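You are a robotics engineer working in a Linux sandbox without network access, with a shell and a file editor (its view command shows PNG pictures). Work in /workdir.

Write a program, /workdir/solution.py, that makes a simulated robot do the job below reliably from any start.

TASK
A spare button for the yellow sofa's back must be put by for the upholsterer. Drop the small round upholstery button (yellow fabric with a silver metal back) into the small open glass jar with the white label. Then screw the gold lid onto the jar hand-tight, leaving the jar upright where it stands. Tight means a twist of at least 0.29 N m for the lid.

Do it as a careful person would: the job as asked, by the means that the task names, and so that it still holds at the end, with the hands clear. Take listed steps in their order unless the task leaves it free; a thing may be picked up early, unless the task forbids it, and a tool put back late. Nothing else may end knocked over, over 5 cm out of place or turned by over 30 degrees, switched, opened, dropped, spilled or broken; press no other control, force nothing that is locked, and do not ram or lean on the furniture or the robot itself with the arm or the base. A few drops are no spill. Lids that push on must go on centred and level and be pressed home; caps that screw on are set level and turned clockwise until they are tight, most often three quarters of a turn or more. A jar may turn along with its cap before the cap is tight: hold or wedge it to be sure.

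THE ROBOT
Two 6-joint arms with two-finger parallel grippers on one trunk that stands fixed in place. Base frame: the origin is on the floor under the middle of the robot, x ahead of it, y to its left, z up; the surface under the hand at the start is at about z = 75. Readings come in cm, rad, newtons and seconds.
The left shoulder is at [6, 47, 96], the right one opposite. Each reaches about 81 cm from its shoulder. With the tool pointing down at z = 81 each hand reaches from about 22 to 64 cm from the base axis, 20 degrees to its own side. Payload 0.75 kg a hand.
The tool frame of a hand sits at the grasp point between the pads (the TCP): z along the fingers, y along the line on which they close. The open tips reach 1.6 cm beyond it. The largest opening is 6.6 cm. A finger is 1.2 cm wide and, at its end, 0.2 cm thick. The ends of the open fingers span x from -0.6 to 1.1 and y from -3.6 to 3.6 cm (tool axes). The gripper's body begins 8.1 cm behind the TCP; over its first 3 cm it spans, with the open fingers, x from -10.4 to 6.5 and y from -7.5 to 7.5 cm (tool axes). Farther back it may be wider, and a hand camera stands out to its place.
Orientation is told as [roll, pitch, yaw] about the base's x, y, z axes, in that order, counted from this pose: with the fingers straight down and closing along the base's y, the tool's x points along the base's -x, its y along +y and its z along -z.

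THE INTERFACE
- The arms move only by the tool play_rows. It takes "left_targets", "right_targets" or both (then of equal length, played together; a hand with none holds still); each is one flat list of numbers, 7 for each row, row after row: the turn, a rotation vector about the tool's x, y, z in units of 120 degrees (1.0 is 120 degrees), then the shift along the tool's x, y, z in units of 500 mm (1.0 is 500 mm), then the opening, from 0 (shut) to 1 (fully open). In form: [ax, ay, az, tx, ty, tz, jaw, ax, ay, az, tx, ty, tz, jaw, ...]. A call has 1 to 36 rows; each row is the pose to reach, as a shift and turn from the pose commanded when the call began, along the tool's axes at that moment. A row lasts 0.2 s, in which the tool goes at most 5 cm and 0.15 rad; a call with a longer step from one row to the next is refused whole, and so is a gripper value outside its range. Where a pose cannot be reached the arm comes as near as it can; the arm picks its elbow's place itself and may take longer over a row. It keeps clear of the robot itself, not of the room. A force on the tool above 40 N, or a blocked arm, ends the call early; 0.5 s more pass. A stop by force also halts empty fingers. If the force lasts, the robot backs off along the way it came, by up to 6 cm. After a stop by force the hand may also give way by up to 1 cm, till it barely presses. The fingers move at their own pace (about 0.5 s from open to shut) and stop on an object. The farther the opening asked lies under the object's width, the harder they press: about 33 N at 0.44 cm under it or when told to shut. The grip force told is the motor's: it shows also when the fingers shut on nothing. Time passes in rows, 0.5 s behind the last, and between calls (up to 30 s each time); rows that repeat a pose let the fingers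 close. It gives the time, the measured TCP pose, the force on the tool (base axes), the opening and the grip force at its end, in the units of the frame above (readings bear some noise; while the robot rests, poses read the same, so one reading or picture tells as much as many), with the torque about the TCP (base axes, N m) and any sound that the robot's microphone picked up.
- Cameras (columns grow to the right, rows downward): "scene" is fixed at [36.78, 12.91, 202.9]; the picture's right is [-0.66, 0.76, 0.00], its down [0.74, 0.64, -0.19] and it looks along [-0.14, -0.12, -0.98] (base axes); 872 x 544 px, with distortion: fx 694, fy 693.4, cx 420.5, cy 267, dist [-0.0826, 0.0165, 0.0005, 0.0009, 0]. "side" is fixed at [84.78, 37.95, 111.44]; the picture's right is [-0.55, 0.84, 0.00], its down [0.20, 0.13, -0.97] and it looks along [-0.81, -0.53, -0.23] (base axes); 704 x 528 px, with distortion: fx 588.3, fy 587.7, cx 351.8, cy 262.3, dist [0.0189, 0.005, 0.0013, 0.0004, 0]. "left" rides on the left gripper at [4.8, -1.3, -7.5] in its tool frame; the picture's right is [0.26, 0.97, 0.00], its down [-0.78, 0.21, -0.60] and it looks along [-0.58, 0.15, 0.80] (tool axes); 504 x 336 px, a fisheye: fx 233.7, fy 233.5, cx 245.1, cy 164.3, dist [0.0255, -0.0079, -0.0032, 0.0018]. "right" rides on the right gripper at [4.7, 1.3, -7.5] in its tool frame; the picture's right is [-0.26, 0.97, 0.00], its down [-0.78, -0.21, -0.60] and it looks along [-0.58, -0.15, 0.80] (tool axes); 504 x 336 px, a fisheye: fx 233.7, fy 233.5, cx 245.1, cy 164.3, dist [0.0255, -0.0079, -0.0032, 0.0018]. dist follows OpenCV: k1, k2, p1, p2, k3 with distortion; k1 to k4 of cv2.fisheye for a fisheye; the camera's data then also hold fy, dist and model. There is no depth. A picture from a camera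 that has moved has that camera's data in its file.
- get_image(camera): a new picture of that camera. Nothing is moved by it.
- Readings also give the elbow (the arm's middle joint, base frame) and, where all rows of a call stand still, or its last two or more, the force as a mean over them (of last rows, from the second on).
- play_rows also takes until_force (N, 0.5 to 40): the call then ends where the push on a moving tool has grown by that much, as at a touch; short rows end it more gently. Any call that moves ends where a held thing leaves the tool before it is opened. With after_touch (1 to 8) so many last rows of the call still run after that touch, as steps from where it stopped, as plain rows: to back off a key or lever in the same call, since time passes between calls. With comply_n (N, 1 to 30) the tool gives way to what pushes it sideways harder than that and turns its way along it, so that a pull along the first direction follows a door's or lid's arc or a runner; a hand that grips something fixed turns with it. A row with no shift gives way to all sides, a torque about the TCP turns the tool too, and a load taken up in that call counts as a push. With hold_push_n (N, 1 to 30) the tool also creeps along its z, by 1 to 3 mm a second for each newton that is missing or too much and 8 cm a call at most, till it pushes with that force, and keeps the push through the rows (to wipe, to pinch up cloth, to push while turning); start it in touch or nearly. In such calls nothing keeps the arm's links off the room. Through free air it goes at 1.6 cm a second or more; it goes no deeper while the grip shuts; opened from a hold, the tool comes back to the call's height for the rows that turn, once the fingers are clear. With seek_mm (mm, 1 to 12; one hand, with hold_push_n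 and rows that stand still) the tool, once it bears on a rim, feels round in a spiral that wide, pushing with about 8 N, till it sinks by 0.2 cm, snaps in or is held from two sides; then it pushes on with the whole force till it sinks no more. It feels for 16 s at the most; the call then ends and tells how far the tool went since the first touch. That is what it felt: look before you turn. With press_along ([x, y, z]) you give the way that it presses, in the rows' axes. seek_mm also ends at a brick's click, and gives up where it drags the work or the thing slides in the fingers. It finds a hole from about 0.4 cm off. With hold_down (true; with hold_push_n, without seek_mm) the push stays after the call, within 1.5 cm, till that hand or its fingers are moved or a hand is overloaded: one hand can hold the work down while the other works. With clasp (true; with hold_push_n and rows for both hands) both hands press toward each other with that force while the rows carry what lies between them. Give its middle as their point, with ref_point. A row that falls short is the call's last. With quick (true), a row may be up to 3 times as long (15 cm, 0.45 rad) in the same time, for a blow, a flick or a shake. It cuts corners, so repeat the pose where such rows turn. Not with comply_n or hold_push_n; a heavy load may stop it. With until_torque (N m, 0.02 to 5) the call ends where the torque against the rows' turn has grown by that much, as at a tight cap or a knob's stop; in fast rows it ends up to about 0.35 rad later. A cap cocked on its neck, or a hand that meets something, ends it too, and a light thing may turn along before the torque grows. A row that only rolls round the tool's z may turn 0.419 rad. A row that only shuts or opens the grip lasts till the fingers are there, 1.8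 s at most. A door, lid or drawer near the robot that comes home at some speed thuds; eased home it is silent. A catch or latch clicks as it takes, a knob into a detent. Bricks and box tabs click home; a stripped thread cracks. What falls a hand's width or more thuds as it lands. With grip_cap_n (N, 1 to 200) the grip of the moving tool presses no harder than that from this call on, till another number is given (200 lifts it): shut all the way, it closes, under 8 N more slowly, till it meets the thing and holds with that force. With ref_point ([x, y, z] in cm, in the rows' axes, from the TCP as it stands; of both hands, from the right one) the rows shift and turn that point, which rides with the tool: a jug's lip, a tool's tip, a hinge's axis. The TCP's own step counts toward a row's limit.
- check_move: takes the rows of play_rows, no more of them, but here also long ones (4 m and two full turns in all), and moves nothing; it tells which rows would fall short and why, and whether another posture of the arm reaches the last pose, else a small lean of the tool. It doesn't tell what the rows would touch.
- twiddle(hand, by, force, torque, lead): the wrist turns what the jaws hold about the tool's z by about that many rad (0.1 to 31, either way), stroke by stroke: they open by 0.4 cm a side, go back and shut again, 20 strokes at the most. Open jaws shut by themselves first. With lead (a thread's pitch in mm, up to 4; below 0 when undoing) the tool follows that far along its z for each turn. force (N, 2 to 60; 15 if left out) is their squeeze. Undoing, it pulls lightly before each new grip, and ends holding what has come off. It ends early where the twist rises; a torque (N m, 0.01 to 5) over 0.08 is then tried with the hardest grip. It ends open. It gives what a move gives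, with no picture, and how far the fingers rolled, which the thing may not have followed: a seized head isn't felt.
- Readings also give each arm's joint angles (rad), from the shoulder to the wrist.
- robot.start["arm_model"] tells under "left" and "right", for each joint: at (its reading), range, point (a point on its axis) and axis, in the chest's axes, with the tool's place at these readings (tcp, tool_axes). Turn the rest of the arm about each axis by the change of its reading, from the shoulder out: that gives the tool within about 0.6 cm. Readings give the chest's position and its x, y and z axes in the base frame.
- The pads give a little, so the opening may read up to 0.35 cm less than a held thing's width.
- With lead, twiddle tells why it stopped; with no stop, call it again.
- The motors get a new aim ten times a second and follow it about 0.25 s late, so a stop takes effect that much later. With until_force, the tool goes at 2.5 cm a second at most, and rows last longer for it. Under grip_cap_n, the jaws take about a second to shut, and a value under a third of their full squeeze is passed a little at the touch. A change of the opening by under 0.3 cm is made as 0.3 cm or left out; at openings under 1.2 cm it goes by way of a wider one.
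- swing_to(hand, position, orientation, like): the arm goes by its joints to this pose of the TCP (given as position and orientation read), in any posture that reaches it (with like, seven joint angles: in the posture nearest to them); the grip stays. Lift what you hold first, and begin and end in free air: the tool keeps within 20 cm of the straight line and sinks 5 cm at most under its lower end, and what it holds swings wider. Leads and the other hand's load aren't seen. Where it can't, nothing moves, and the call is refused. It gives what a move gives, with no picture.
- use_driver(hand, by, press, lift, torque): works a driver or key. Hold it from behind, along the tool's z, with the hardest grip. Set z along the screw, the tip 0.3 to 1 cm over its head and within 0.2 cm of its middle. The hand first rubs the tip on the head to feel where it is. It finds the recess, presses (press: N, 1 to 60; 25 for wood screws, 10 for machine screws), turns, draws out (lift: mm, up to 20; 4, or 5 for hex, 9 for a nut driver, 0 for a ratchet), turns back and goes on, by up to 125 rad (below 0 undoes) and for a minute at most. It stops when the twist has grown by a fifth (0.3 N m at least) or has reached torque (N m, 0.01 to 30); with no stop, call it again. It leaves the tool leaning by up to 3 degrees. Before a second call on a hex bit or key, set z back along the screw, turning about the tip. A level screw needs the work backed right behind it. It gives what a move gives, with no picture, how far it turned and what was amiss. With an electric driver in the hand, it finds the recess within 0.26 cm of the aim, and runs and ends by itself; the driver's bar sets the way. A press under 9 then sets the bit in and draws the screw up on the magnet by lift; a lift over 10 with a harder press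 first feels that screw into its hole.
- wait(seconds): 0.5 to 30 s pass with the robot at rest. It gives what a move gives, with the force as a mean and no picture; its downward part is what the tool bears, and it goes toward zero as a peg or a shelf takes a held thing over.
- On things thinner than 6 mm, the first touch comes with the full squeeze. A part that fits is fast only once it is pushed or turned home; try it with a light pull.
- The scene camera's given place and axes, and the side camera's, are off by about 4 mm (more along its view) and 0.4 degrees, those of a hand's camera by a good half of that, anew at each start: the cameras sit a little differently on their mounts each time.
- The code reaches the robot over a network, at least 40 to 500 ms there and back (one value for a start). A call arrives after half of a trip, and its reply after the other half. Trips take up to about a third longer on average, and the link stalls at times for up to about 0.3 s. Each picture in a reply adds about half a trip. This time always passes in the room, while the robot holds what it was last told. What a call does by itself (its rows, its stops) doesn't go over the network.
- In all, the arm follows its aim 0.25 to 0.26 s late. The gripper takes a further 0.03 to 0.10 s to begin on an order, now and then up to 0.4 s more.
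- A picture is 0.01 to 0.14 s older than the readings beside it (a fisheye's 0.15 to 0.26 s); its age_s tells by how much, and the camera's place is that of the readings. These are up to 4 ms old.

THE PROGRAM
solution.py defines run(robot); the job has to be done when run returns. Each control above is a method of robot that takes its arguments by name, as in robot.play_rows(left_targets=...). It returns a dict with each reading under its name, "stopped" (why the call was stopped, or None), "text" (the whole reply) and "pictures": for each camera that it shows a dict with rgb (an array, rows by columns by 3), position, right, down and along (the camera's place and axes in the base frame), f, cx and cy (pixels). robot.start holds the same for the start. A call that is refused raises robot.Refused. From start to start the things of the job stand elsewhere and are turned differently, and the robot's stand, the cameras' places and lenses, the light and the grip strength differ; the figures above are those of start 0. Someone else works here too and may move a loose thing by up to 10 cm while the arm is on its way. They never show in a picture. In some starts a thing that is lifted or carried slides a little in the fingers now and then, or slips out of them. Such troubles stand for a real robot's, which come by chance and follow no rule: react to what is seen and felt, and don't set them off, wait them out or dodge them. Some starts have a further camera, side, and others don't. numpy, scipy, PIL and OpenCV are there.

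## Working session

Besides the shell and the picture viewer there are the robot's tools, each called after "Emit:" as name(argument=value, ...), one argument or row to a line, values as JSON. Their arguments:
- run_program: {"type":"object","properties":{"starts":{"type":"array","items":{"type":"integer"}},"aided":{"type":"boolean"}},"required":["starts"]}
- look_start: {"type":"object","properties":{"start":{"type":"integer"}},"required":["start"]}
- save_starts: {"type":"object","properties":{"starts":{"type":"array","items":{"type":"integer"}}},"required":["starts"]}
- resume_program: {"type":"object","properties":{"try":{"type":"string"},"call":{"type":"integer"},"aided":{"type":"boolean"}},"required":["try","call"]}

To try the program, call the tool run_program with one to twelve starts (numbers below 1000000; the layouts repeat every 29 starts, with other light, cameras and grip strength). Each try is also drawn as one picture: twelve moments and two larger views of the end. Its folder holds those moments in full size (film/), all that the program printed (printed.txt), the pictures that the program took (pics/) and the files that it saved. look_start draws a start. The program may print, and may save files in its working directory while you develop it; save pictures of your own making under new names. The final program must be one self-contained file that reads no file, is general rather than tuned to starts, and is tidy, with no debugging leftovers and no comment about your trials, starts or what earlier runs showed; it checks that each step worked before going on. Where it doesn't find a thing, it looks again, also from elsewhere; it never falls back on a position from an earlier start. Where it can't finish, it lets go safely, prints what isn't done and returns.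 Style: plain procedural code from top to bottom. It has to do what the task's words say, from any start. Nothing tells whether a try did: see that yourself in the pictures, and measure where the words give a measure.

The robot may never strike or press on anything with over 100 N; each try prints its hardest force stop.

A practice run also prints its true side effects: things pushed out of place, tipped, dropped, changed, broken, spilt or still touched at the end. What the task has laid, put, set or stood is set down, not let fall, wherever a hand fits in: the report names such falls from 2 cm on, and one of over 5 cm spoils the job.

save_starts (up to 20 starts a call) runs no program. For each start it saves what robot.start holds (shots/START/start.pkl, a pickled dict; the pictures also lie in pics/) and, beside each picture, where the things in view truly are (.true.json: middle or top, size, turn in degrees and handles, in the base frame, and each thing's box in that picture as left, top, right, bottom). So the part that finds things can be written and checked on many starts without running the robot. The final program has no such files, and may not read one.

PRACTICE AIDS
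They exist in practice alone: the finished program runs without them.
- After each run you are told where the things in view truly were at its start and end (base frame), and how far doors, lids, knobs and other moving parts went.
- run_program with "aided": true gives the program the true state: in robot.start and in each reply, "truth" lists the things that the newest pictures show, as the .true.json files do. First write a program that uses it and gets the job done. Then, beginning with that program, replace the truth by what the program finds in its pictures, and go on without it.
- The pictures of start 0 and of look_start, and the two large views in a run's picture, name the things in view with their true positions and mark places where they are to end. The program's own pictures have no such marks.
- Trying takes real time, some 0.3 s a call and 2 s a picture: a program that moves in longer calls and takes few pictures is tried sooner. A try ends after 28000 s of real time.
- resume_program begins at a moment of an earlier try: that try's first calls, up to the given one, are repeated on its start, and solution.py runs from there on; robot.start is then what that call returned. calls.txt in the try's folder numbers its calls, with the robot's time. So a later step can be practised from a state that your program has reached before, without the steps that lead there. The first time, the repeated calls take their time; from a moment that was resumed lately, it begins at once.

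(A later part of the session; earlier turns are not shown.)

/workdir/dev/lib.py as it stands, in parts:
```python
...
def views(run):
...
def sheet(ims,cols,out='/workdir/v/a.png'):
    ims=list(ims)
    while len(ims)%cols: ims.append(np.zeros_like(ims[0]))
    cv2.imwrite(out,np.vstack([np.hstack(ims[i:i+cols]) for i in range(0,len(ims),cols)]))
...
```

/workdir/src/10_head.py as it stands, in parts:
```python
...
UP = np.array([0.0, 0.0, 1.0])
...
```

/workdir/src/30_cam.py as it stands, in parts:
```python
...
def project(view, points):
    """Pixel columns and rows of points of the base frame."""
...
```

```bash
cd /workdir && python3 show.py 013_start0 40 143
```

```text
#40 l3 p[39.35 5.88 87.31] F2,-0,4 T-0.38
#41 pic left ring [35.76 1.34 82.04] d [0. 0.04 -0.02] tilt [0.01 -0.08] sc 0.63 seen 0.89
#42 l6 p[38.93 5.4 79.37] F-14,9,8 T-0.24
#43 l4 p[38.25 4.75 79.23] F-3,3,3 T-0.17
#44 pic left ring [35.86 1.71 82.27] d [0.1 0.38 0.22] tilt [-0.14 0.16] sc 0.95 seen 0.99
#45 l7 p[37.18 3.42 78.93] F15,-8,-8 T-0.38 u[36.0 1.9 76.2]y21t0 j[36.0 1.6 79.6]y-119t0
#46 l1 p[37.17 3.4 78.96] F2,-0,1 T0.07 w6.31 g33 u[36.0 1.9 76.3]y21t0 j[36.1 1.5 79.7]y-119t0
#47 pic left
#48 r11 p[32.97 -17.42 92.57] F-5,-9,1 T-0.16
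#49 r6 p[32.97 -17.4 83.28] F1,3,6 T-0.15 u[36.0 1.8 76.4]y21t0 j[36.1 1.5 79.8]y-119t0
#50 pic right lid [35.3 -17.58 75.55] d [0.55 0.42 -0.2] tilt [1.31 0.49] sc 1.00 seen 1.00
#51 r4 p[34.48 -17.27 79.8] F-7,-9,5 T-0.23
#52 pic right lid [35.37 -17.45 75.65] d [-0.1 0.07 0.05] tilt [0.15 -0.14] sc 1.00 seen 1.00
#53 r4 p[35.41 -17.41 79.22] F-8,-9,6 T-0.25
#54 r3 p[35.48 -17.33 78.97] F2,2,6 T-0.21
#55 r3 p[35.34 -17.56 78.7] F-0,-2,4 T0.17 j[36.1 1.5 79.9]y-119t0
#56 r4 p[35.25 -17.48 77.65] F-6,-10,6 T-0.17 u[36.0 1.8 76.5]y21t0
#57 r3 p[35.3 -17.4 77.19] F0,0,4 T0.03
#58 r3 p[35.2 -17.58 76.97] F-8,-11,4 T0.22 j[36.1 1.4 79.9]y-119t0
#59 pic right lid [35.31 -17.43 75.71] d [-0.08 0.04 0.05] tilt [0. 0.] sc 0.91 seen 0.93
#60 r1 p[35.26 -17.54 76.98] F-8,-11,6 T0.14 w5.58 g33 u[36.1 1.8 76.5]y21t0 l[35.0 -17.2 75.8]y-90t1
#61 r5 p[35.19 -17.78 78.72] F-1,-0,-10 T0.17 w5.58 g32 l[35.0 -17.4 77.5]y-90t2
#62 r9 p[33.45 -17.35 92.07] F1,0,-10 T0.12 w5.58 g33 j[36.1 1.4 80.0]y-119t0 l[33.3 -17.1 90.9]y-90t2
#63 r19 p[35.6 0.34 92.13] F-12,-15,-1 T0.11 w5.58 g33 u[36.1 1.8 76.6]y21t0 l[35.5 0.5 91.1]y12t2
#64 r3 p[35.52 0.38 89.93] F2,3,6 T0.1 w5.58 g33 l[35.5 0.5 88.9]y13t1
#65 pic right lid [35.4 0.35 88.62] d [-0.12 -0.09 0.06] tilt [0.89 -0.83] sc 0.68 seen 0.85 ring [35.83 1.14 83.01] d [0.33 0.39 0.21] tilt [0. 0.] sc 0.44 seen 0.47
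#66 r3 p[36.15 1.21 88.69] F-7,-10,2 T0.07 w5.58 g32 u[36.1 1.7 76.6]y21t0 l[36.1 1.4 87.6]y13t2
#67 pic right lid [35.99 1.11 87.56] d [-0.04 -0.07 0.18] tilt [-2.91 -0.91] sc 0.74 seen 0.71 ring [35.83 1.15 83.02] d [0. 0.01 0.] tilt [0. 0.] sc 0.56 seen 0.53
#68 r3 p[36.09 1.33 87.84] F3,2,6 T0.09 w5.58 g33 u[36.1 1.7 76.6]y21t1 j[36.1 1.4 80.0]y-119t1 l[36.0 1.5 86.8]y13t2
#69 pic right lid [35.94 1.38 86.48] d [0.01 0.15 -0.23] tilt [0.37 -1.86] sc 0.68 seen 0.85 ring [35.84 1.14 83.] d [0.01 -0.01 -0.02] tilt [0. 0.] sc 0.47 seen 0.47
#70 r4 p[35.97 1.16 87.25] F3,4,5 T0.12 w5.58 g33 l[35.9 1.3 86.2]y13t1
#71 r3 p[35.94 1.12 86.88] F2,1,6 T0.1 w5.58 g32 l[35.9 1.3 85.8]y13t2
#72 r3 p[35.91 1.14 86.8] F8,11,-3 T0.01 w5.58 g33 l[35.8 1.3 85.7]y13t1
#73 r3 p[35.95 0.99 86.86] F-2,-2,-8 T-0.09 w5.58 g33 j[36.1 1.4 80.1]y-119t1 l[35.9 1.1 85.8]y13t1
#74 r3 p[36.05 1.1 87.0] F8,10,-2 T0.17 w5.58 g32 u[36.1 1.7 76.7]y21t1 l[36.0 1.3 85.9]y13t2
#75 pic right
#76 pic left
#77 r9 p[36.08 1.26 86.04] F1,2,6 T0.09 w5.58 g33 l[36.0 1.4 84.9]y13t2
#78 r3 p[36.01 1.15 85.65] F-4,-2,8 T-0.03 w5.58 g34 u[36.1 1.8 76.6]y21t2 j[36.0 1.4 80.0]y-120t2 l[35.9 1.3 84.6]y13t2
#79 pic right
#80 pic left
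!seat 1.29 [-0.1 -0.1 4.5]
#81 r28 p[35.83 0.88 85.21] F-5,-18,6 T0.18 w5.58 g33 u[35.7 1.6 76.3]y16t1 j[35.6 1.2 79.7]y-125t1 l[35.6 1.2 84.2]y-68t1
#82 pic left
#83 r1 p[35.83 0.9 85.22] F-1,-4,-1 T-0.08 w5.58 g33
#84 r1 p[35.86 0.9 85.25] F1,2,2 T-0.01 u[35.8 1.6 76.4]y16t1 j[35.8 1.2 79.8]y-124t1 l[35.7 1.2 84.3]y-68t1
#85 r5 p[35.75 0.84 87.03] F0,0,-10 T0.13
#86 r17 p[36.02 1.24 88.33] F-13,-17,-1 T-0.06 l[35.8 1.2 84.3]y-68t1
#87 pic right
#88 r5 p[36.07 1.15 86.92] F2,3,6 T0.09 u[35.8 1.6 76.4]y17t1
#89 r4 p[36.05 1.07 86.08] F3,2,6 T0.09 u[35.9 1.6 76.5]y17t1 j[35.8 1.2 79.9]y-124t1
#90 r3 p[36.05 1.28 85.76] F-12,-15,1 T-0.07
#91 r1 p[36.01 1.35 85.77] F-7,-9,3 T0.17 w5.6 g33 u[35.9 1.6 76.5]y17t0 j[35.9 1.2 79.9]y-124t0 l[35.9 1.2 84.3]y-67t0
#92 r28 p[36.1 0.85 85.52] F-4,-16,8 T0.15 w5.6 g33 u[35.8 1.6 76.3]y15t2 j[35.7 1.2 79.7]y-125t2 l[35.6 1.1 84.1]y-148t2
#93 pic left
#94 r1 p[36.1 0.86 85.54] F-0,-2,-2 T0.01 w5.6 g34 u[35.8 1.6 76.3]y16t2
#95 r1 p[36.13 0.86 85.56] F0,-0,0 T0.06 u[35.9 1.5 76.4]y16t2 j[35.8 1.1 79.8]y-124t2 l[35.7 1.0 84.2]y-148t2
#96 r5 p[35.8 0.74 87.41] F0,-1,-9 T0.13 u[35.9 1.5 76.5]y16t2 j[35.8 1.1 79.9]y-124t2
#97 r17 p[35.92 1.14 88.19] F-12,-15,-0 T-0.04 l[35.8 1.0 84.3]y-148t2
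#98 pic right
#99 r5 p[36.02 1.15 86.82] F0,1,6 T0.14 j[35.9 1.1 79.9]y-124t2
#100 r4 p[36.06 1.17 85.98] F-10,-14,2 T-0.02
#101 r3 p[36.06 1.31 85.91] F4,4,5 T0.13 u[36.0 1.5 76.5]y16t2
#102 r3 p[35.99 1.23 85.64] F2,4,6 T0.14
#103 r1 p[35.98 1.24 85.61] F1,2,6 T0.11 w5.6 g33 l[35.9 1.0 84.3]y-147t1
#104 r28 p[36.05 0.75 85.31] F4,6,0 T-0.15 w5.59 g33 u[35.8 1.5 76.4]y14t3 j[35.6 1.1 79.8]y-126t3 l[35.4 1.0 84.0]y132t3 stopped in row 28 (right hand): the torque grew by the amount asked; the commanded pose is now the measured one
#105 pic left
#106 r2 p[36.1 0.71 85.29] F5,10,20 T-0.03 w5.59 g32 l[35.4 1.0 84.0]y131t3
#107 l1 p[36.99 3.24 79.12] F4,-3,-0 T-0.12 u[35.8 1.5 76.3]y14t3 j[35.6 1.1 79.7]y-126t3
#108 l3 p[36.62 2.82 78.89] F5,1,3 T-0.32 u[35.7 1.4 76.3]y14t2 j[35.6 1.0 79.7]y-126t2
#109 l1 p[36.59 2.8 78.86] F13,-5,1 T-0.37 w6.32 g33 u[35.6 1.4 76.3]y14t2 j[35.5 1.1 79.7]y-126t2 l[35.4 1.0 84.0]y131t2
#110 l1 p[36.44 2.66 78.71] F12,-7,-1 T-0.27 j[35.5 1.0 79.7]y-126t2
#111 l2 p[36.4 2.54 78.57] F8,-3,1 T-0.27
#112 l1 p[36.37 2.52 78.56] F7,-1,3 T-0.23 w6.5 g31 l[35.3 1.0 84.0]y131t2
#113 r18 p[35.96 0.47 85.23] F-4,-17,14 T0.52 w5.59 g33 u[35.5 1.3 76.3]y14t1 j[35.4 1.0 79.7]y-126t1 l[35.3 0.9 84.0]y112t1
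!t 236.0 255.0 -126.0 6.49
#114 r2 p[35.96 0.48 85.22] F8,11,20 T0.1 w5.59 g32 u[35.4 1.3 76.3]y14t1 j[35.3 1.0 79.7]y-126t1
#115 r18 p[35.8 0.37 85.23] F2,4,1 T-0.07 w5.59 g32 u[35.4 1.2 76.3]y11t1 j[35.2 0.9 79.7]y-129t1 l[35.1 0.9 84.0]y103t1 stopped in row 10 (right hand): the torque grew by the amount asked; the commanded pose is now the measured one
!t 255.0 261.0 -129.0 6.4 : the torque grew by
#116 r2 p[35.83 0.36 85.22] F4,4,17 T0.47 w5.59 g33 u[35.4 1.2 76.3]y12t1
#117 l1 p[36.26 2.55 78.51] F6,-4,-1 T-0.38 u[35.3 1.2 76.3]y11t1 l[35.1 0.9 83.9]y103t1
#118 l2 p[36.28 2.54 78.5] F2,-0,-0 T-0.39
#119 l1 p[36.24 2.56 78.47] F4,-1,1 T-0.32 w6.33 g33 l[35.1 0.8 83.9]y103t1
#120 l1 p[36.24 2.56 78.47] F-1,1,-0 T0.1
#121 l2 p[36.32 2.55 78.42] F8,-2,0 T-0.54
#122 l1 p[36.27 2.57 78.39] F3,1,2 T-0.21 w6.31 g33 u[35.3 1.1 76.3]y11t1 j[35.2 0.8 79.7]y-129t1
#123 l1 p[36.3 2.51 78.41] F4,-1,2 T-0.27
#124 l2 p[36.29 2.51 78.4] F7,-2,0 T-0.55
#125 l1 p[36.25 2.55 78.36] F-1,4,3 T-0.23 w6.31 g33
#126 l1 p[36.25 2.56 78.36] F-2,1,0 T0.11
#127 l2 p[36.32 2.52 78.32] F10,-4,-1 T-0.51
#128 l1 p[36.28 2.55 78.27] F6,-2,1 T-0.21 w6.28 g33
#129 r18 p[35.64 0.31 85.24] F5,12,4 T-0.17 w5.59 g32 u[35.3 1.0 76.3]y11t2 j[35.1 0.8 79.7]y-129t2 l[35.0 0.8 84.0]y102t2 stopped in row 3 (right hand): the torque grew by the amount asked; the commanded pose is now the measured one
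!t 261.0 262.0 -129.0 6.25 the torque grew by
#130 r1 p[35.66 0.3 85.23] F10,22,3 T-0.28 w5.59 g33 u[35.3 1.1 76.3]y11t2 l[35.0 0.8 84.0]y103t2
#131 r2 p[35.71 0.29 85.21] F9,17,22 T0.01 w5.59 g32
#132 l1 p[36.28 2.59 78.25] F-0,-1,0 T-0.34 u[35.3 1.1 76.3]y11t1 j[35.1 0.8 79.7]y-129t1 l[35.1 0.8 84.0]y103t1
#133 l11 p[38.67 5.79 78.15] F-16,9,7 T0.39 j[35.2 0.8 79.7]y-129t1 l[35.1 0.7 83.9]y103t1
#134 r2 p[35.82 0.23 85.18] F0,2,-3 T-0.02 w5.59 g33
#135 r1 p[35.94 0.26 85.19] F8,19,-0 T-0.1 u[35.3 1.1 76.2]y11t0 j[35.2 0.8 79.6]y-129t0 l[35.2 0.8 83.9]y103t0
#136 r7 p[35.9 0.21 87.82] F-0,-2,-8 T0.09
#137 pic right
#138 r5 p[34.83 0.28 92.25] F0,-1,-8 T0.06
#139 r18 p[29.91 -42.15 103.1] F12,4,4 T-0.03
#140 pic left
#141 l10 p[42.17 10.56 91.37] F-3,-1,-8 T0.32
#142 l25 p[29.98 42.46 102.92] F13,-3,6 T-0.05
#143 pic scene
```

```bash
cd /workdir && ls runs/013_start0 runs/013_start0/film; python3 show.py 013_start11 | tail -12; python3 show.py 013_start6 | tail -12
```

```text
runs/013_start0:
calls.txt
film
film.png
log.pkl
out.txt
pics
printed.txt
solution.py

runs/013_start0/film:
00_0s.png
01_14s.png
02_33s.png
03_63s.png
04_78s.png
05_94s.png
06_112s.png
07_133s.png
08_163s.png
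09_226s.png
10_266s.png
11_286s.png
File "solution.py", line 734, in run
close_jar(robot, at["lid"], at["ring"])
~~~~~~~~~^^^^^^^^^^^^^^^^^^^^^^^^^^^^^^
File "solution.py", line 650, in close_jar
hold_jar(robot, holder, jar, hold)
~~~~~~~~^^^^^^^^^^^^^^^^^^^^^^^^^^
File "solution.py", line 619, in hold_jar
jar = home_in(robot, hand, "ring", jar, axes, [(offset + 8 * UP, 0.3)])
File "solution.py", line 553, in home_in
raise Trouble(f"the {kind} is not where it was seen")
<run_path>.Trouble: the ring is not where it was seen
!EXC <run_path>.Trouble: the ring is not where it was seen
File "solution.py", line 734, in run
close_jar(robot, at["lid"], at["ring"])
~~~~~~~~~^^^^^^^^^^^^^^^^^^^^^^^^^^^^^^
File "solution.py", line 650, in close_jar
hold_jar(robot, holder, jar, hold)
~~~~~~~~^^^^^^^^^^^^^^^^^^^^^^^^^^
File "solution.py", line 619, in hold_jar
jar = home_in(robot, hand, "ring", jar, axes, [(offset + 8 * UP, 0.3)])
File "solution.py", line 553, in home_in
raise Trouble(f"the {kind} is not where it was seen")
<run_path>.Trouble: the ring is not where it was seen
!EXC <run_path>.Trouble: the ring is not where it was seen
```

```bash
cd /workdir && python3 show.py 013_start11 | grep -n '^#' | tail -8; python3 show.py 013_start6 | grep '^#' | tail -8
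```

```text
35:#33 pic right
36:#34 r3 p[45.08 -14.13 92.43] F-1,-0,-10 T0.02
37:#35 pic right
38:#36 r14 p[30.19 -41.69 103.42] F13,3,5 T0.01
39:#37 pic scene
40:#38 l22 p[43.37 -5.47 92.4] F-11,13,4 T-0.29
41:#39 l5 p[44.45 -8.05 87.99] F-11,14,6 T-0.39
42:#40 pic left ring [48.56 -17.66 83.4] d [2.56 -4.16 0.6] tilt [-0.46 -10.79] sc 0.27 seen 0.83
#41 pic left
#42 l3 p[25.25 0.45 92.33] F1,-0,-8 T0.04 w6.55 g0
#43 pic left
#44 l18 p[29.93 41.77 103.21] F11,-2,3 T-0.02 w6.55 g0
#45 pic scene
#46 l27 p[32.37 5.35 92.38] F-14,12,2 T0.15 w6.55 g0
#47 l5 p[30.25 3.69 88.01] F4,-1,6 T-0.27 w6.55 g0
#48 pic left ring [25.59 -0.68 82.42] d [0.34 -1.43 -0.38] tilt [-1.76 3.15] sc 0.03 seen 0.34
```

View /workdir/runs/013_start0/film.png

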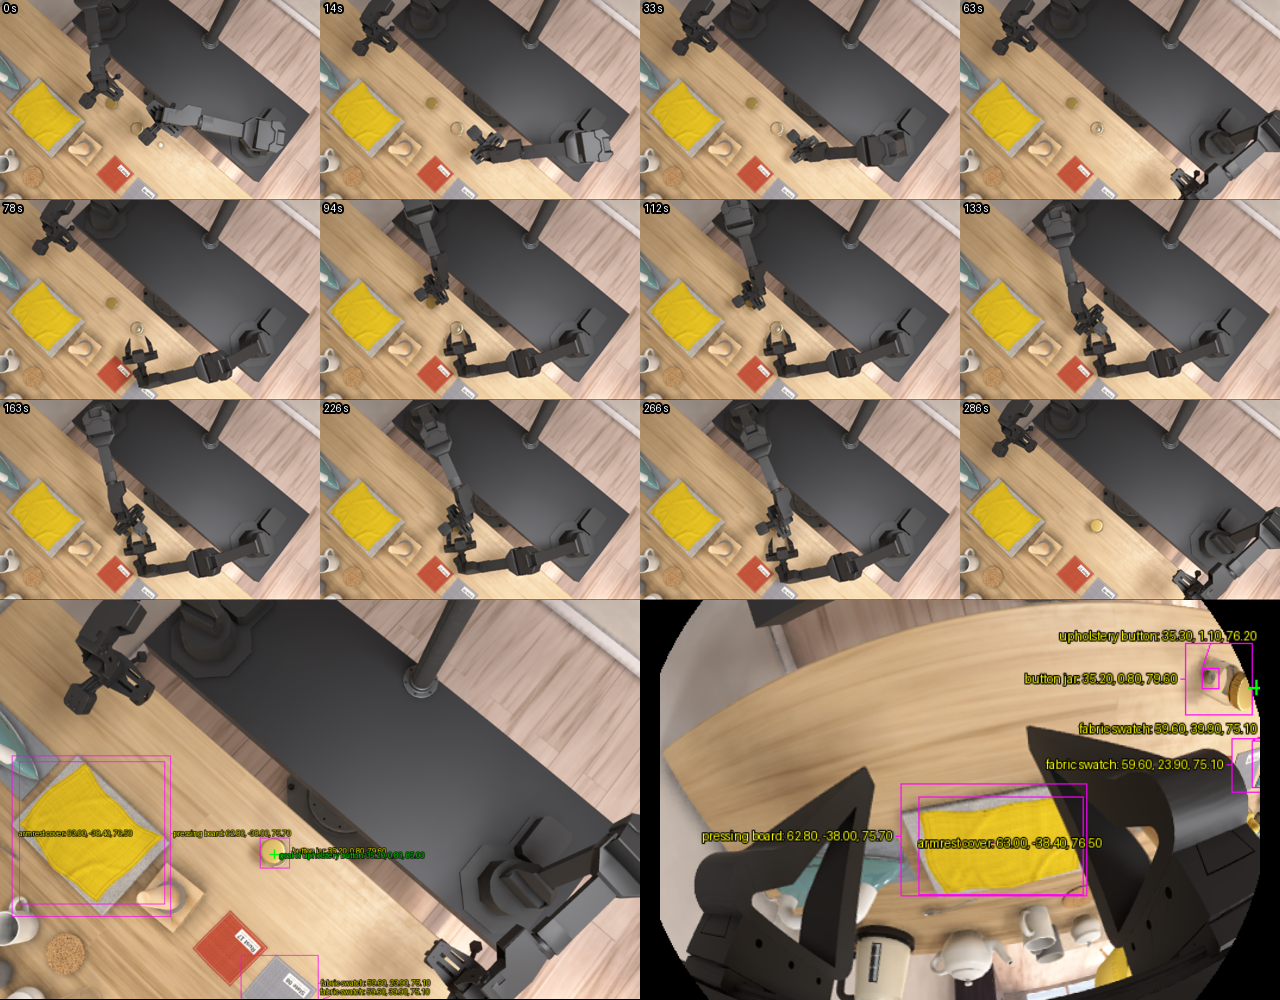

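```bash
cd /workdir && cat > t14.py <<'E'
exec(open('dev/lib.py').read())
ims=[]
for run,n in (('013_start11',40),('013_start6',48),('013_start0',41),('013_start0',44),('013_start0',47),('013_start0',80)):
    v=views(run)[n]; im=v['rgb'][...,::-1].copy(); print(run,v['T']['button jar']['centre'])
    ims.append(cv2.resize(im,None,fx=1.3,fy=1.3))
sheet(ims,2)
E
python3 t14.py
```

```text
013_start11 [45.9, -13.3, 79.6]
013_start6 [25.7, 0.5, 79.6]
013_start0 [36.0, 1.7, 79.6]
013_start0 [36.0, 1.7, 79.6]
013_start0 [36.1, 1.5, 79.7]
013_start0 [36.0, 1.4, 80.0]
```

View /workdir/v/a.png

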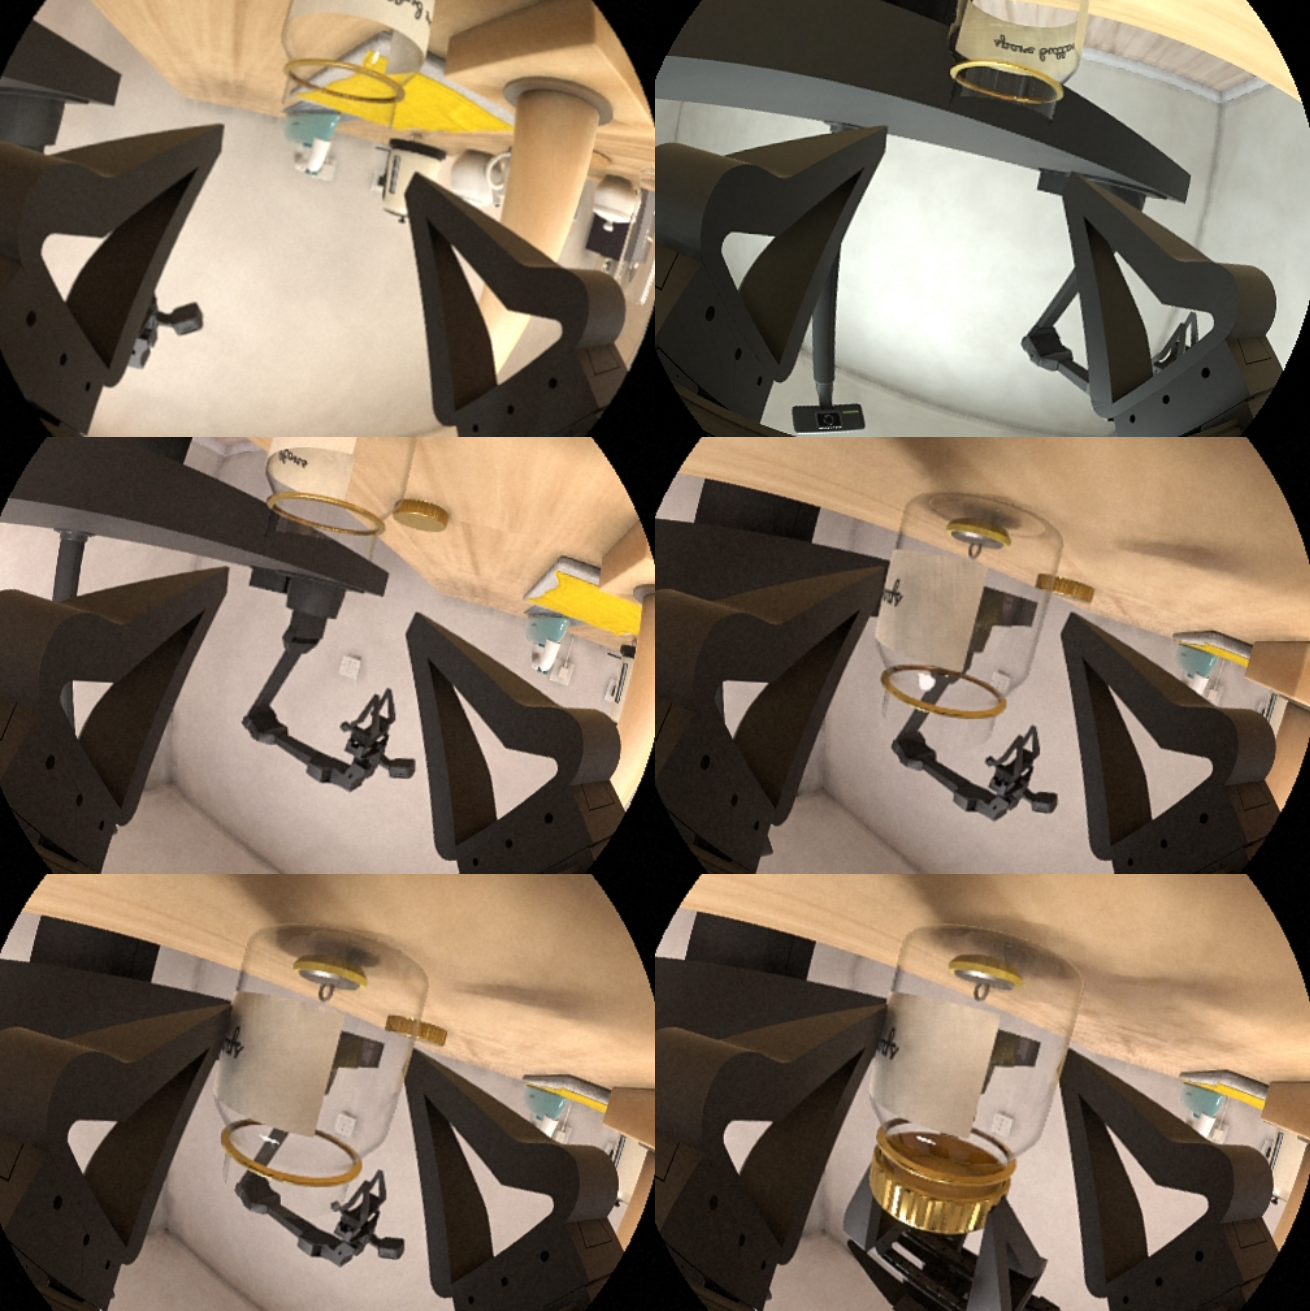

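```bash
cd /workdir && python3 show.py 013_start3 44 125 | cut -c1-200
```

```text
#44 l7 p[38.23 11.29 78.95] F18,-7,-11 T-0.31 w6.56 g0 u[36.3 10.1 76.2]y-105t0 j[36.5 9.8 79.6]y-1t0
#45 l1 p[38.19 11.27 78.95] F10,-5,-4 T0.1 w6.0 g33 u[36.1 9.8 76.3]y-112t0 j[36.2 9.3 79.7]y-10t0
#46 l1 p[38.18 11.26 78.97] F8,-2,-9 T0.03 u[36.1 9.8 76.2]y-112t0 j[36.2 9.3 79.6]y-10t0
#47 l3 p[37.74 10.9 78.65] F14,-5,-5 T-0.3
#48 l1 p[37.71 10.87 78.64] F14,-5,-0 T-0.34 w6.32 g33 u[36.0 9.8 76.2]y-112t0 j[36.1 9.4 79.6]y-10t0
#49 pic left
#50 r14 p[37.36 -11.69 92.79] F-6,-13,0 T-0.35
#51 r6 p[37.34 -11.46 83.31] F1,4,6 T-0.37 j[36.1 9.4 79.7]y-10t0
#52 pic right lid [39.48 -10.81 75.64] d [-1.27 0.94 -0.11] tilt [0.5 -1.01] sc 0.80 seen 0.79
#53 r4 p[37.6 -10.8 80.03] F-7,-11,5 T-0.12 j[36.0 9.4 79.7]y-10t0
#54 pic right lid [39.42 -10.88 75.57] d [-0.13 0.06 -0.08] tilt [-1.23 1.18] sc 1.00 seen 1.00
#55 r3 p[37.49 -10.84 79.97] F-4,-11,5 T0.23 j[36.0 9.3 79.7]y-10t0
#56 pic right lid [39.33 -10.79 75.51] d [0. -0. -0.02] tilt [-0.41 0.08] sc 1.00 seen 1.00
#57 r5 p[38.89 -10.79 79.05] F-8,-10,7 T-0.33 u[35.9 9.8 76.2]y-112t0
#58 r3 p[39.05 -10.73 78.66] F-7,-12,6 T0.21
#59 r4 p[38.99 -10.63 77.77] F-3,-7,6 T-0.34
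#60 r4 p[38.89 -10.78 77.15] F1,4,5 T-0.29
#61 r3 p[38.96 -10.97 76.77] F-6,-9,6 T0.2
#62 pic right lid [39.5 -10.91 75.39] d [0.2 -0.12 -0.11] tilt [0. 0.] sc 0.73 seen 0.66
#63 r1 p[39.03 -10.92 76.79] F-4,-7,6 T0.07 w5.64 g33 l[40.0 -12.1 75.8]y-90t0
#64 r5 p[38.87 -11.07 78.34] F7,13,-11 T0.34 w5.64 g33 l[39.9 -12.3 77.4]y-90t1
#65 r9 p[35.63 -11.05 92.15] F1,-1,-8 T0.28 w5.64 g33 j[35.9 9.3 79.7]y-10t0 l[36.3 -12.2 90.9]y-89t2
#66 r22 p[36.88 9.62 92.05] F-15,-20,1 T0.26 w5.64 g33 l[37.2 9.4 91.8]y15t4
#67 r3 p[36.91 9.54 89.79] F3,4,6 T0.28 w5.64 g34 l[37.2 9.3 89.6]y16t4
#68 pic right lid [36.76 9.73 88.58] d [-0.08 -0.13 0.17] tilt [0.84 0.83] sc 0.70 seen 0.78 ring [36.07 9.23 81.65] d [-0.93 -0.77 -1.15] tilt [0. 0.] sc 0.23 seen 0.41
#69 r4 p[36.07 8.94 86.61] F14,17,-4 T0.27 w5.64 g33 u[35.9 9.8 76.3]y-112t0 l[36.5 8.8 86.4]y15t4
#70 pic right lid [36.04 9.02 85.4] d [0.12 -0.11 0.] tilt [0.8 0.65] sc 0.77 seen 0.61 ring [35.72 9.17 81.92] d [-0.35 -0.05 0.27] tilt [0. 0.] sc 0.53 seen 0.49
#71 r3 p[35.79 9.1 86.43] F17,21,-4 T0.29 w5.64 g33 l[36.2 9.0 86.2]y15t4
#72 pic right lid [35.75 9.09 85.3] d [-0.01 -0.09 0.09] tilt [-0.48 0.92] sc 0.78 seen 0.63 ring [35.69 9.12 81.98] d [-0.03 -0.05 0.06] tilt [0. 0.] sc 0.47 seen 0.50
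#73 r3 p[35.72 9.13 85.83] F3,4,6 T0.27 w5.64 g33 l[36.1 9.1 85.6]y15t4
#74 r3 p[35.77 9.29 85.83] F-15,-19,2 T-0.32 w5.64 g33 l[36.2 9.2 85.6]y15t4
#75 r3 p[35.77 9.17 85.67] F17,22,-5 T0.25 w5.64 g32 l[36.2 9.1 85.5]y15t4
#76 pic right
#77 pic left
#78 r9 p[35.84 9.27 85.13] F2,3,7 T0.36 w5.64 g33 u[35.8 9.8 76.2]y-112t0 l[36.2 9.2 85.0]y15t4
#79 r3 p[35.87 9.21 85.07] F-1,-2,12 T-0.17 w5.64 g32 l[36.2 9.2 84.9]y15t4
#80 pic right
#81 pic left
!seat 1.96 [0.3 -0.1 5.2]
#82 r5 p[35.75 9.08 88.95] F4,5,-7 T-0.19 w5.64 g33 u[35.8 9.7 76.3]y-112t2 j[35.8 9.2 79.7]y-10t2 l[36.1 8.9 88.7]y15t4
#83 pic right lid [35.68 9.24 87.69] d [-0.03 0.17 -0.14] tilt [-0.03 -0.06] sc 0.77 seen 0.77 ring [35.87 9.19 81.69] d [0.18 0.07 -0.29] tilt [0. 0.] sc 0.46 seen 0.52
#84 r4 p[35.89 8.95 87.22] F-4,-4,3 T0.05 w5.64 g33 l[36.2 8.8 87.0]y15t4
#85 pic right lid [35.82 9.14 85.91] d [-0. 0.03 -0.04] tilt [1.28 -1.22] sc 0.76 seen 0.75 ring [35.61 9.17 81.63] d [-0.26 -0.03 -0.07] tilt [0. 0.] sc 0.48 seen 0.51
#86 r3 p[35.84 8.93 86.46] F5,3,6 T0.29 w5.64 g33 l[36.2 8.8 86.2]y15t4
#87 pic right lid [35.82 8.98 85.26] d [0.06 -0.14 0.11] tilt [-0.16 -0.24] sc 0.74 seen 0.64 ring [35.53 8.96 81.95] d [-0.08 -0.21 0.32] tilt [0. 0.] sc 0.49 seen 0.48
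#88 r4 p[35.51 8.95 85.73] F-6,-7,3 T-0.21 w5.64 g33 l[35.9 8.9 85.5]y15t4
#89 pic right
#90 pic left
#91 r9 p[35.53 9.04 85.23] F3,5,7 T0.31 w5.64 g33 u[35.8 9.8 76.3]y-112t0 j[35.8 9.3 79.7]y-10t0 l[35.9 9.0 85.0]y15t4
#92 r3 p[35.64 8.82 84.76] F-0,-1,10 T-0.03 w5.64 g32 j[35.8 9.3 79.7]y-11t0 l[36.0 8.8 84.6]y17t17
#93 pic right
#94 pic left
!seat 1.61 [0.2 -0.5 4.8]
#95 r28 p[34.55 9.54 84.71] F5,17,1 T-0.29 w5.52 g29 u[35.8 9.5 76.3]y-115t1 j[35.8 9.0 79.7]y-14t1 l[35.6 8.6 84.7]y-51t12 stopped in row 27 (right hand): the torque grew by the amount asked; the com
#96 pic left
#97 r2 p[34.43 9.43 84.19] F3,4,14 T0.29 w5.44 g33 u[35.7 9.4 76.3]y-114t2 j[35.7 8.9 79.7]y-13t2 l[35.5 8.6 84.6]y-52t11
#98 l1 p[37.66 10.8 78.76] F3,-1,-0 T-0.34
#99 l3 p[37.22 10.33 78.44] F12,-4,-4 T-0.37
#100 l1 p[37.14 10.32 78.23] F11,-5,-0 T-0.28 w6.44 g33 u[35.6 9.4 76.3]y-114t2
#101 l1 p[37.11 10.3 78.22] F10,-5,-5 T-0.26 j[35.6 8.9 79.7]y-13t2
#102 l1 p[37.08 10.28 78.16] F10,-3,-3 T-0.34 u[35.6 9.4 76.3]y-114t1 j[35.6 8.9 79.7]y-13t1 l[35.4 8.6 84.6]y-52t11
#103 l1 p[37.05 10.27 78.13] F11,-2,0 T-0.37 w6.46 g34 l[35.4 8.6 84.6]y-51t11
#104 r18 p[34.21 9.25 84.24] F-2,-5,1 T-0.33 w5.44 g33 u[35.6 9.2 76.3]y-116t2 j[35.5 8.7 79.7]y-15t2 l[35.3 8.4 84.6]y-56t10 stopped in row 6 (right hand): the torque grew by the amount asked; the co
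!t 66.0 69.0 -15.0 6.4 the torque grew by
#105 r2 p[34.26 9.21 84.19] F4,9,18 T-0.1 w5.46 g33 u[35.5 9.2 76.3]y-115t2 j[35.5 8.7 79.7]y-14t2 l[35.3 8.4 84.6]y-56t9
#106 l1 p[37.11 10.28 78.16] F3,-1,0 T-0.19 l[35.3 8.3 84.6]y-56t9
#107 l2 p[37.11 10.2 78.17] F10,-4,-3 T-0.31
#108 l1 p[37.04 10.24 78.06] F7,-2,0 T-0.43 w6.36 g33
#109 l1 p[37.07 10.22 78.03] F10,-4,-4 T-0.32 j[35.5 8.6 79.7]y-14t2
#110 l2 p[37.05 10.19 77.84] F10,-2,-3 T-0.42
#111 l1 p[36.99 10.22 77.81] F13,-3,1 T-0.58 w6.38 g33
#112 l1 p[36.91 10.12 77.78] F2,0,-1 T-0.17 u[35.5 9.1 76.3]y-115t2
#113 l2 p[36.86 10.13 77.71] F10,-2,-1 T-0.47 l[35.3 8.3 84.5]y-56t9
#114 l1 p[36.84 10.12 77.67] F14,-3,1 T-0.61 w6.48 g33
#115 r18 p[34.08 9.22 84.14] F-3,-22,18 T1.04 w5.48 g33 u[35.4 8.9 76.4]y-118t3 j[35.3 8.4 79.8]y-17t3 l[34.9 8.3 84.5]y-73t6
!t 70.0 84.0 -17.0 6.44
#116 r2 p[34.15 9.18 84.12] F6,12,20 T-0.07 w5.48 g33 u[35.4 8.9 76.3]y-118t3 j[35.3 8.4 79.7]y-17t3 l[35.0 8.3 84.5]y-73t5
#117 l1 p[36.81 10.06 77.7] F-4,3,2 T0.0 u[35.4 8.9 76.3]y-118t2 j[35.3 8.4 79.7]y-17t2
#118 l1 p[36.77 10.06 77.66] F8,-2,-2 T-0.4 u[35.3 8.9 76.3]y-118t2
#119 l1 p[36.75 10.06 77.65] F10,-3,0 T-0.57 w6.46 g33
#120 r18 p[34.26 9.18 84.09] F5,17,2 T-0.24 w5.48 g33 u[35.3 8.9 76.3]y-119t2 j[35.2 8.4 79.7]y-18t2 l[35.0 8.3 84.5]y-81t3 stopped in row 11 (right hand): the torque grew by the amount asked; the com
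!t 84.0 91.0 -18.0 6.48 : the torque grew by
#121 r1 p[34.26 9.16 84.1] F10,34,0 T-0.39 w5.48 g33 l[35.1 8.3 84.5]y-81t3
#122 r3 p[34.34 9.05 84.07] F2,-5,18 T0.17 w5.48 g33 j[35.2 8.3 79.7]y-18t2 l[35.1 8.2 84.5]y-81t4
#123 l1 p[36.72 9.98 77.67] F-2,1,2 T-0.06
#124 l11 p[39.01 12.96 77.68] F-15,6,8 T0.41 u[35.2 8.9 76.3]y-119t2
#125 r3 p[34.26 9.02 84.09] F5,14,-3 T0.09 w5.48 g33 u[35.2 8.8 76.4]y-119t2 l[35.0 8.1 84.5]y-81t4
```

```bash
cd /workdir && cat > t14.py <<'E'
exec(open('dev/lib.py').read())
ims=[]
def crop(v,c,w=190,size=430):
    u=np.array(project(v,np.array(c)[None]))[:,0]
    return cv2.resize(cv2.getRectSubPix(v['rgb'][...,::-1].copy(),(w,w),tuple(map(float,u))),(size,size),interpolation=cv2.INTER_CUBIC)[::-1,::-1]
for run,ns in (('013_start0',(76,80,105)),('013_start3',(77,81,94)),('013_start15',None)):
    V=views(run)
    if ns is None:
        print([(n,v['name']) for n,v in V.items()]); continue
    for n in ns:
        v=V[n]; ims.append(crop(v,np.array(v['T']['button jar']['centre'])+3.5*UP))
sheet(ims,3)
E
python3 t14.py
```

```text
[(3, 'scene'), (6, 'left'), (8, 'left'), (15, 'left'), (21, 'left'), (23, 'left'), (26, 'left'), (29, 'left'), (31, 'left'), (33, 'scene'), (36, 'left'), (39, 'left'), (42, 'left'), (48, 'left'), (51, 'right'), (53, 'right'), (55, 'right'), (62, 'right'), (68, 'right'), (70, 'right'), (72, 'right'), (81, 'right'), (82, 'left'), (85, 'right'), (86, 'left'), (88, 'right'), (90, 'right'), (92, 'right'), (101, 'right'), (102, 'left'), (105, 'right'), (106, 'left'), (108, 'left'), (113, 'right'), (124, 'left'), (129, 'right'), (140, 'left'), (145, 'right'), (153, 'left'), (203, 'right'), (206, 'left'), (209, 'scene')]
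```

View /workdir/v/a.png

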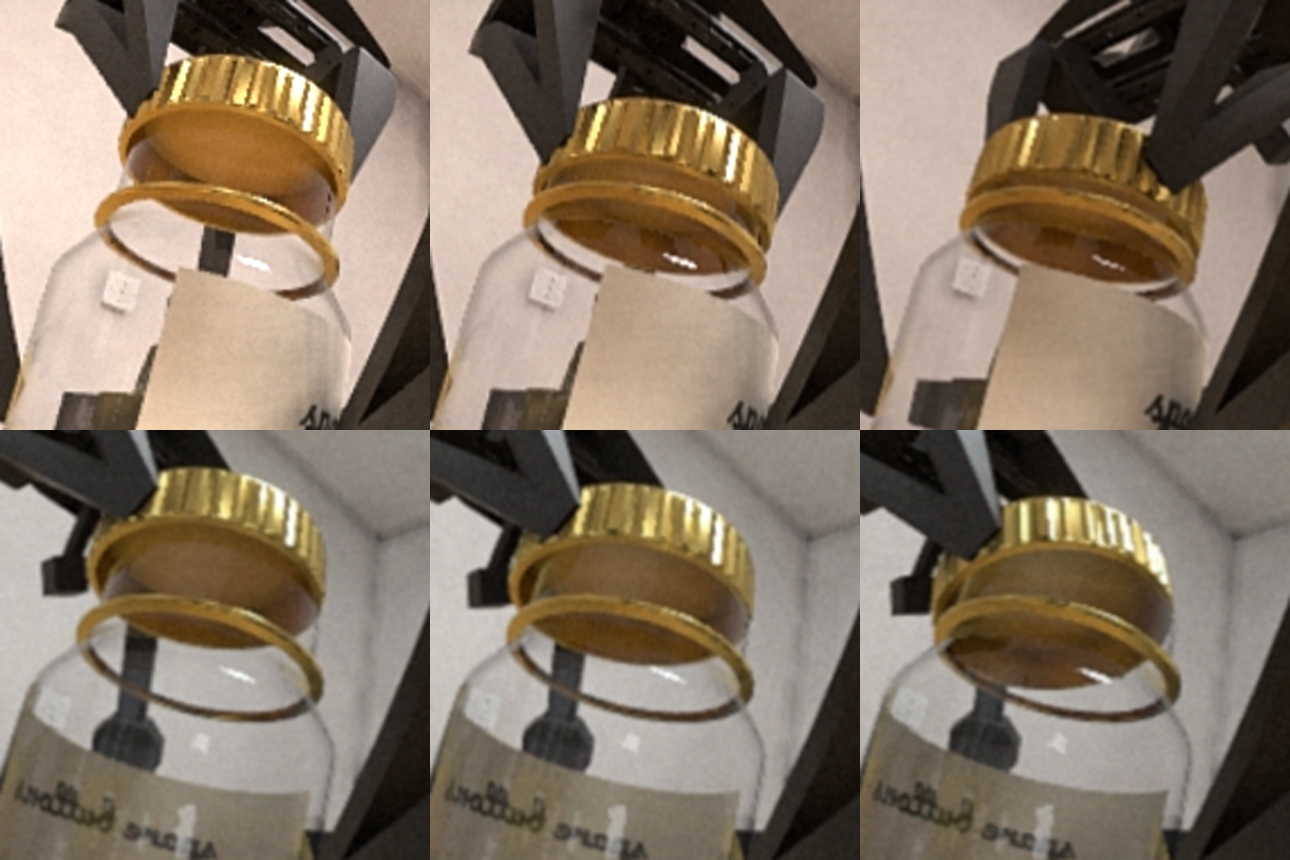

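```bash
cd /workdir && python3 show.py 013_start8 | grep '^#' | tail -42 | cut -c1-170; python3 show.py 013_start15 34 48 | cut -c1-170;  python3 show.py 013_start3 36 44 | cut -c1-170
```

```text
#22 pic left ring [52.45 3.61 82.7] d [0.07 0.15 -0.07] tilt [-0.01 0.24] sc 0.90 seen 0.91
#23 l4 p[52.05 4.07 86.7] F3,-2,7 T0.03 w2.46 g6 u[52.5 4.0 85.5]y-163t2
#24 l3 p[51.88 3.97 86.08] F-4,3,4 T0.0 w2.46 g6 u[52.3 3.9 84.8]y-163t2
#25 l1 p[51.97 4.06 86.02] F3,-2,5 T0.03 w3.26 g0 u[52.3 3.9 76.2]y-163t0 heard: thud
#26 pic left
#27 l4 p[51.92 4.22 87.84] F4,-4,-8 T-0.06 w3.26 g0 j[52.5 3.8 79.6]y115t0
#28 l1 p[51.9 4.2 87.89] F2,-1,-8 T-0.04 w6.56 g0
#29 pic left
#30 l5 p[50.58 5.53 91.96] F16,-16,-4 T-0.01 w6.56 g0
#31 pic left
#32 l18 p[29.94 41.93 103.63] F13,-4,3 T-0.04 w6.56 g0
#33 pic scene
#34 l21 p[54.38 11.97 92.12] F-22,9,2 T-0.36 w6.56 g0
#35 l4 p[53.54 9.22 88.08] F-23,11,5 T-0.36 w6.56 g0
#36 pic left ring [52.31 3.69 82.19] d [0.56 -0.06 -0.61] tilt [-0.11 -0.99] sc 0.43 seen 0.94
#37 l3 p[54.15 9.04 87.39] F-25,11,4 T-0.11 w6.56 g0
#38 pic left ring [52.28 3.49 82.24] d [-0.02 -0.09 -0.05] tilt [0.07 0.29] sc 0.88 seen 0.93
#39 l6 p[53.81 8.47 79.5] F-23,11,8 T-0.35 w6.56 g0
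#40 l4 p[53.75 7.49 79.43] F-24,11,9 T-0.4 w6.56 g0
#41 pic left ring [52.33 3.66 82.27] d [0.04 0.14 0.06] tilt [-0.22 0.59] sc 0.94 seen 0.98
#42 l7 p[53.27 5.88 79.5] F-18,8,6 T0.21 w6.56 g0 u[52.4 3.6 76.2]y-159t0 j[52.6 3.5 79.6]y119t0
#43 l1 p[53.21 5.89 79.4] F0,1,1 T-0.24 w0.0 g23 u[52.0 1.7 76.2]y-157t0 j[52.0 1.1 79.6]y117t0
#44 l1 p[53.21 5.88 79.39] F-4,2,2 T-0.13 w6.56 g0
#45 l11 p[52.5 2.82 80.08] F-22,12,8 T-0.36 w6.56 g0 u[52.0 1.4 76.2]y-152t0 j[52.0 0.8 79.6]y122t0
#46 l1 p[52.6 2.76 80.06] F-3,1,4 T-0.17 w6.3 g30 u[52.0 1.2 76.2]y-148t0 j[52.1 0.6 79.6]y125t0
#47 l1 p[52.59 2.76 80.03] F2,0,2 T-0.17
#48 l1 p[52.72 2.53 80.41] F-24,13,6 T0.28 u[52.0 1.1 76.3]y-148t2 j[52.2 0.5 79.7]y125t2
#49 l1 p[52.73 2.51 80.42] F-18,11,4 T-0.04 w6.34 g30 u[52.0 1.1 76.3]y-147t1 j[52.3 0.4 79.7]y126t1
#50 pic left
#51 r13 p[34.78 -13.4 92.71] F-1,-2,6 T-0.32
#52 r6 p[34.89 -13.43 83.13] F-0,2,5 T-0.25 u[52.1 1.0 76.3]y-147t1
#53 pic right lid [40.17 -13.44 75.23] d [1.42 -0.94 -0.52] tilt [2.78 -0.75] sc 1.00 seen 1.00
#54 r3 p[36.8 -14.74 82.68] F-2,1,-10 T-0.17
#55 pic right lid [40.53 -13.42 75.53] d [-0.01 0.13 0.03] tilt [-0.04 0.08] sc 1.00 seen 1.00
#56 r4 p[38.43 -13.76 79.94] F-7,-9,6 T-0.12 u[52.0 1.0 76.3]y-147t1
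#57 pic right lid [40.48 -13.31 75.57] d [-0.05 0.09 0.05] tilt [-0.03 -0.] sc 0.99 seen 1.00
#58 r6 p[40.1 -13.39 79.15] F-8,-8,7 T-0.26
#59 r3 p[40.12 -13.46 78.7] F-4,-7,7 T0.14
#60 r4 p[40.06 -13.48 77.68] F-5,-7,8 T0.16
#61 r3 p[40.13 -13.41 77.21] F-5,-8,7 T0.1
#62 r3 p[40.09 -13.45 77.0] F-1,-1,6 T-0.18
#63 pic right lid [40.48 -13.31 75.52] d [0.01 0. -0.05] tilt [0. 0.] sc 0.61 seen 0.40
#34 l21 p[48.67 9.03 92.35] F-16,8,4 T-0.15 w6.56 g0
#35 l5 p[47.85 6.27 88.06] F-16,9,4 T-0.39 w6.56 g0
#36 pic left ring [45.16 1.88 82.37] d [-1.34 1.13 -0.43] tilt [3.41 -0.62] sc 0.60 seen 0.87
#37 l3 p[46.68 7.48 86.82] F18,-10,-9 T0.41 w6.56 g0
#38 l3 p[46.84 7.43 87.29] F1,-3,-8 T0.24 w6.56 g0
#39 pic left ring [45.48 1.54 82.22] d [-0.03 -0.28 -0.05] tilt [-0.11 0.33] sc 0.89 seen 0.93
#40 l6 p[46.72 6.66 79.46] F-14,8,8 T-0.4 w6.56 g0
#41 l4 p[46.47 5.7 79.43] F-14,9,8 T-0.39 w6.56 g0
#42 pic left ring [45.43 1.86 82.31] d [-0.04 0.29 0.13] tilt [-0.1 0.18] sc 0.95 seen 0.97
#43 l7 p[46.1 3.96 79.4] F-13,10,8 T-0.44 w6.56 g0
#44 l1 p[46.2 3.92 79.38] F-2,2,4 T-0.23 w6.27 g33 u[45.8 2.1 76.2]y55t0 j[46.1 1.8 79.6]y76t0
#45 l1 p[46.21 3.9 79.38] F-2,1,5 T0.03
#46 l1 p[46.27 3.63 79.6] F-10,6,2 T-0.03 u[45.8 2.0 76.3]y57t0 j[46.1 1.8 79.7]y77t0
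#47 l1 p[46.3 3.58 79.65] F-10,7,2 T-0.05 w6.38 g33 j[46.2 1.7 79.7]y77t0
#48 pic left
#36 l24 p[42.54 16.57 92.51] F-20,7,3 T0.27 w6.56 g0
#37 l5 p[40.86 14.26 88.06] F3,-0,5 T-0.33 w6.56 g0
#38 pic left ring [36.84 9.32 82.32] d [-0.16 -0.68 -0.48] tilt [-0.73 0.56] sc 0.53 seen 0.88
#39 l3 p[40.52 13.8 87.52] F4,0,5 T-0.29 w6.56 g0
#40 pic left ring [36.7 9.29 82.29] d [-0.06 -0.09 -0.04] tilt [0.3 0.02] sc 0.64 seen 0.84
#41 l6 p[40.26 13.26 79.71] F-16,8,8 T-0.34 w6.56 g0
#42 l5 p[39.49 12.59 79.4] F16,-5,-7 T-0.36 w6.56 g0
#43 pic left ring [36.92 9.69 82.39] d [0.19 0.4 0.13] tilt [-0.26 -0.58] sc 0.83 seen 0.93
#44 l7 p[38.23 11.29 78.95] F18,-7,-11 T-0.31 w6.56 g0 u[36.3 10.1 76.2]y-105t0 j[36.5 9.8 79.6]y-1t0
```

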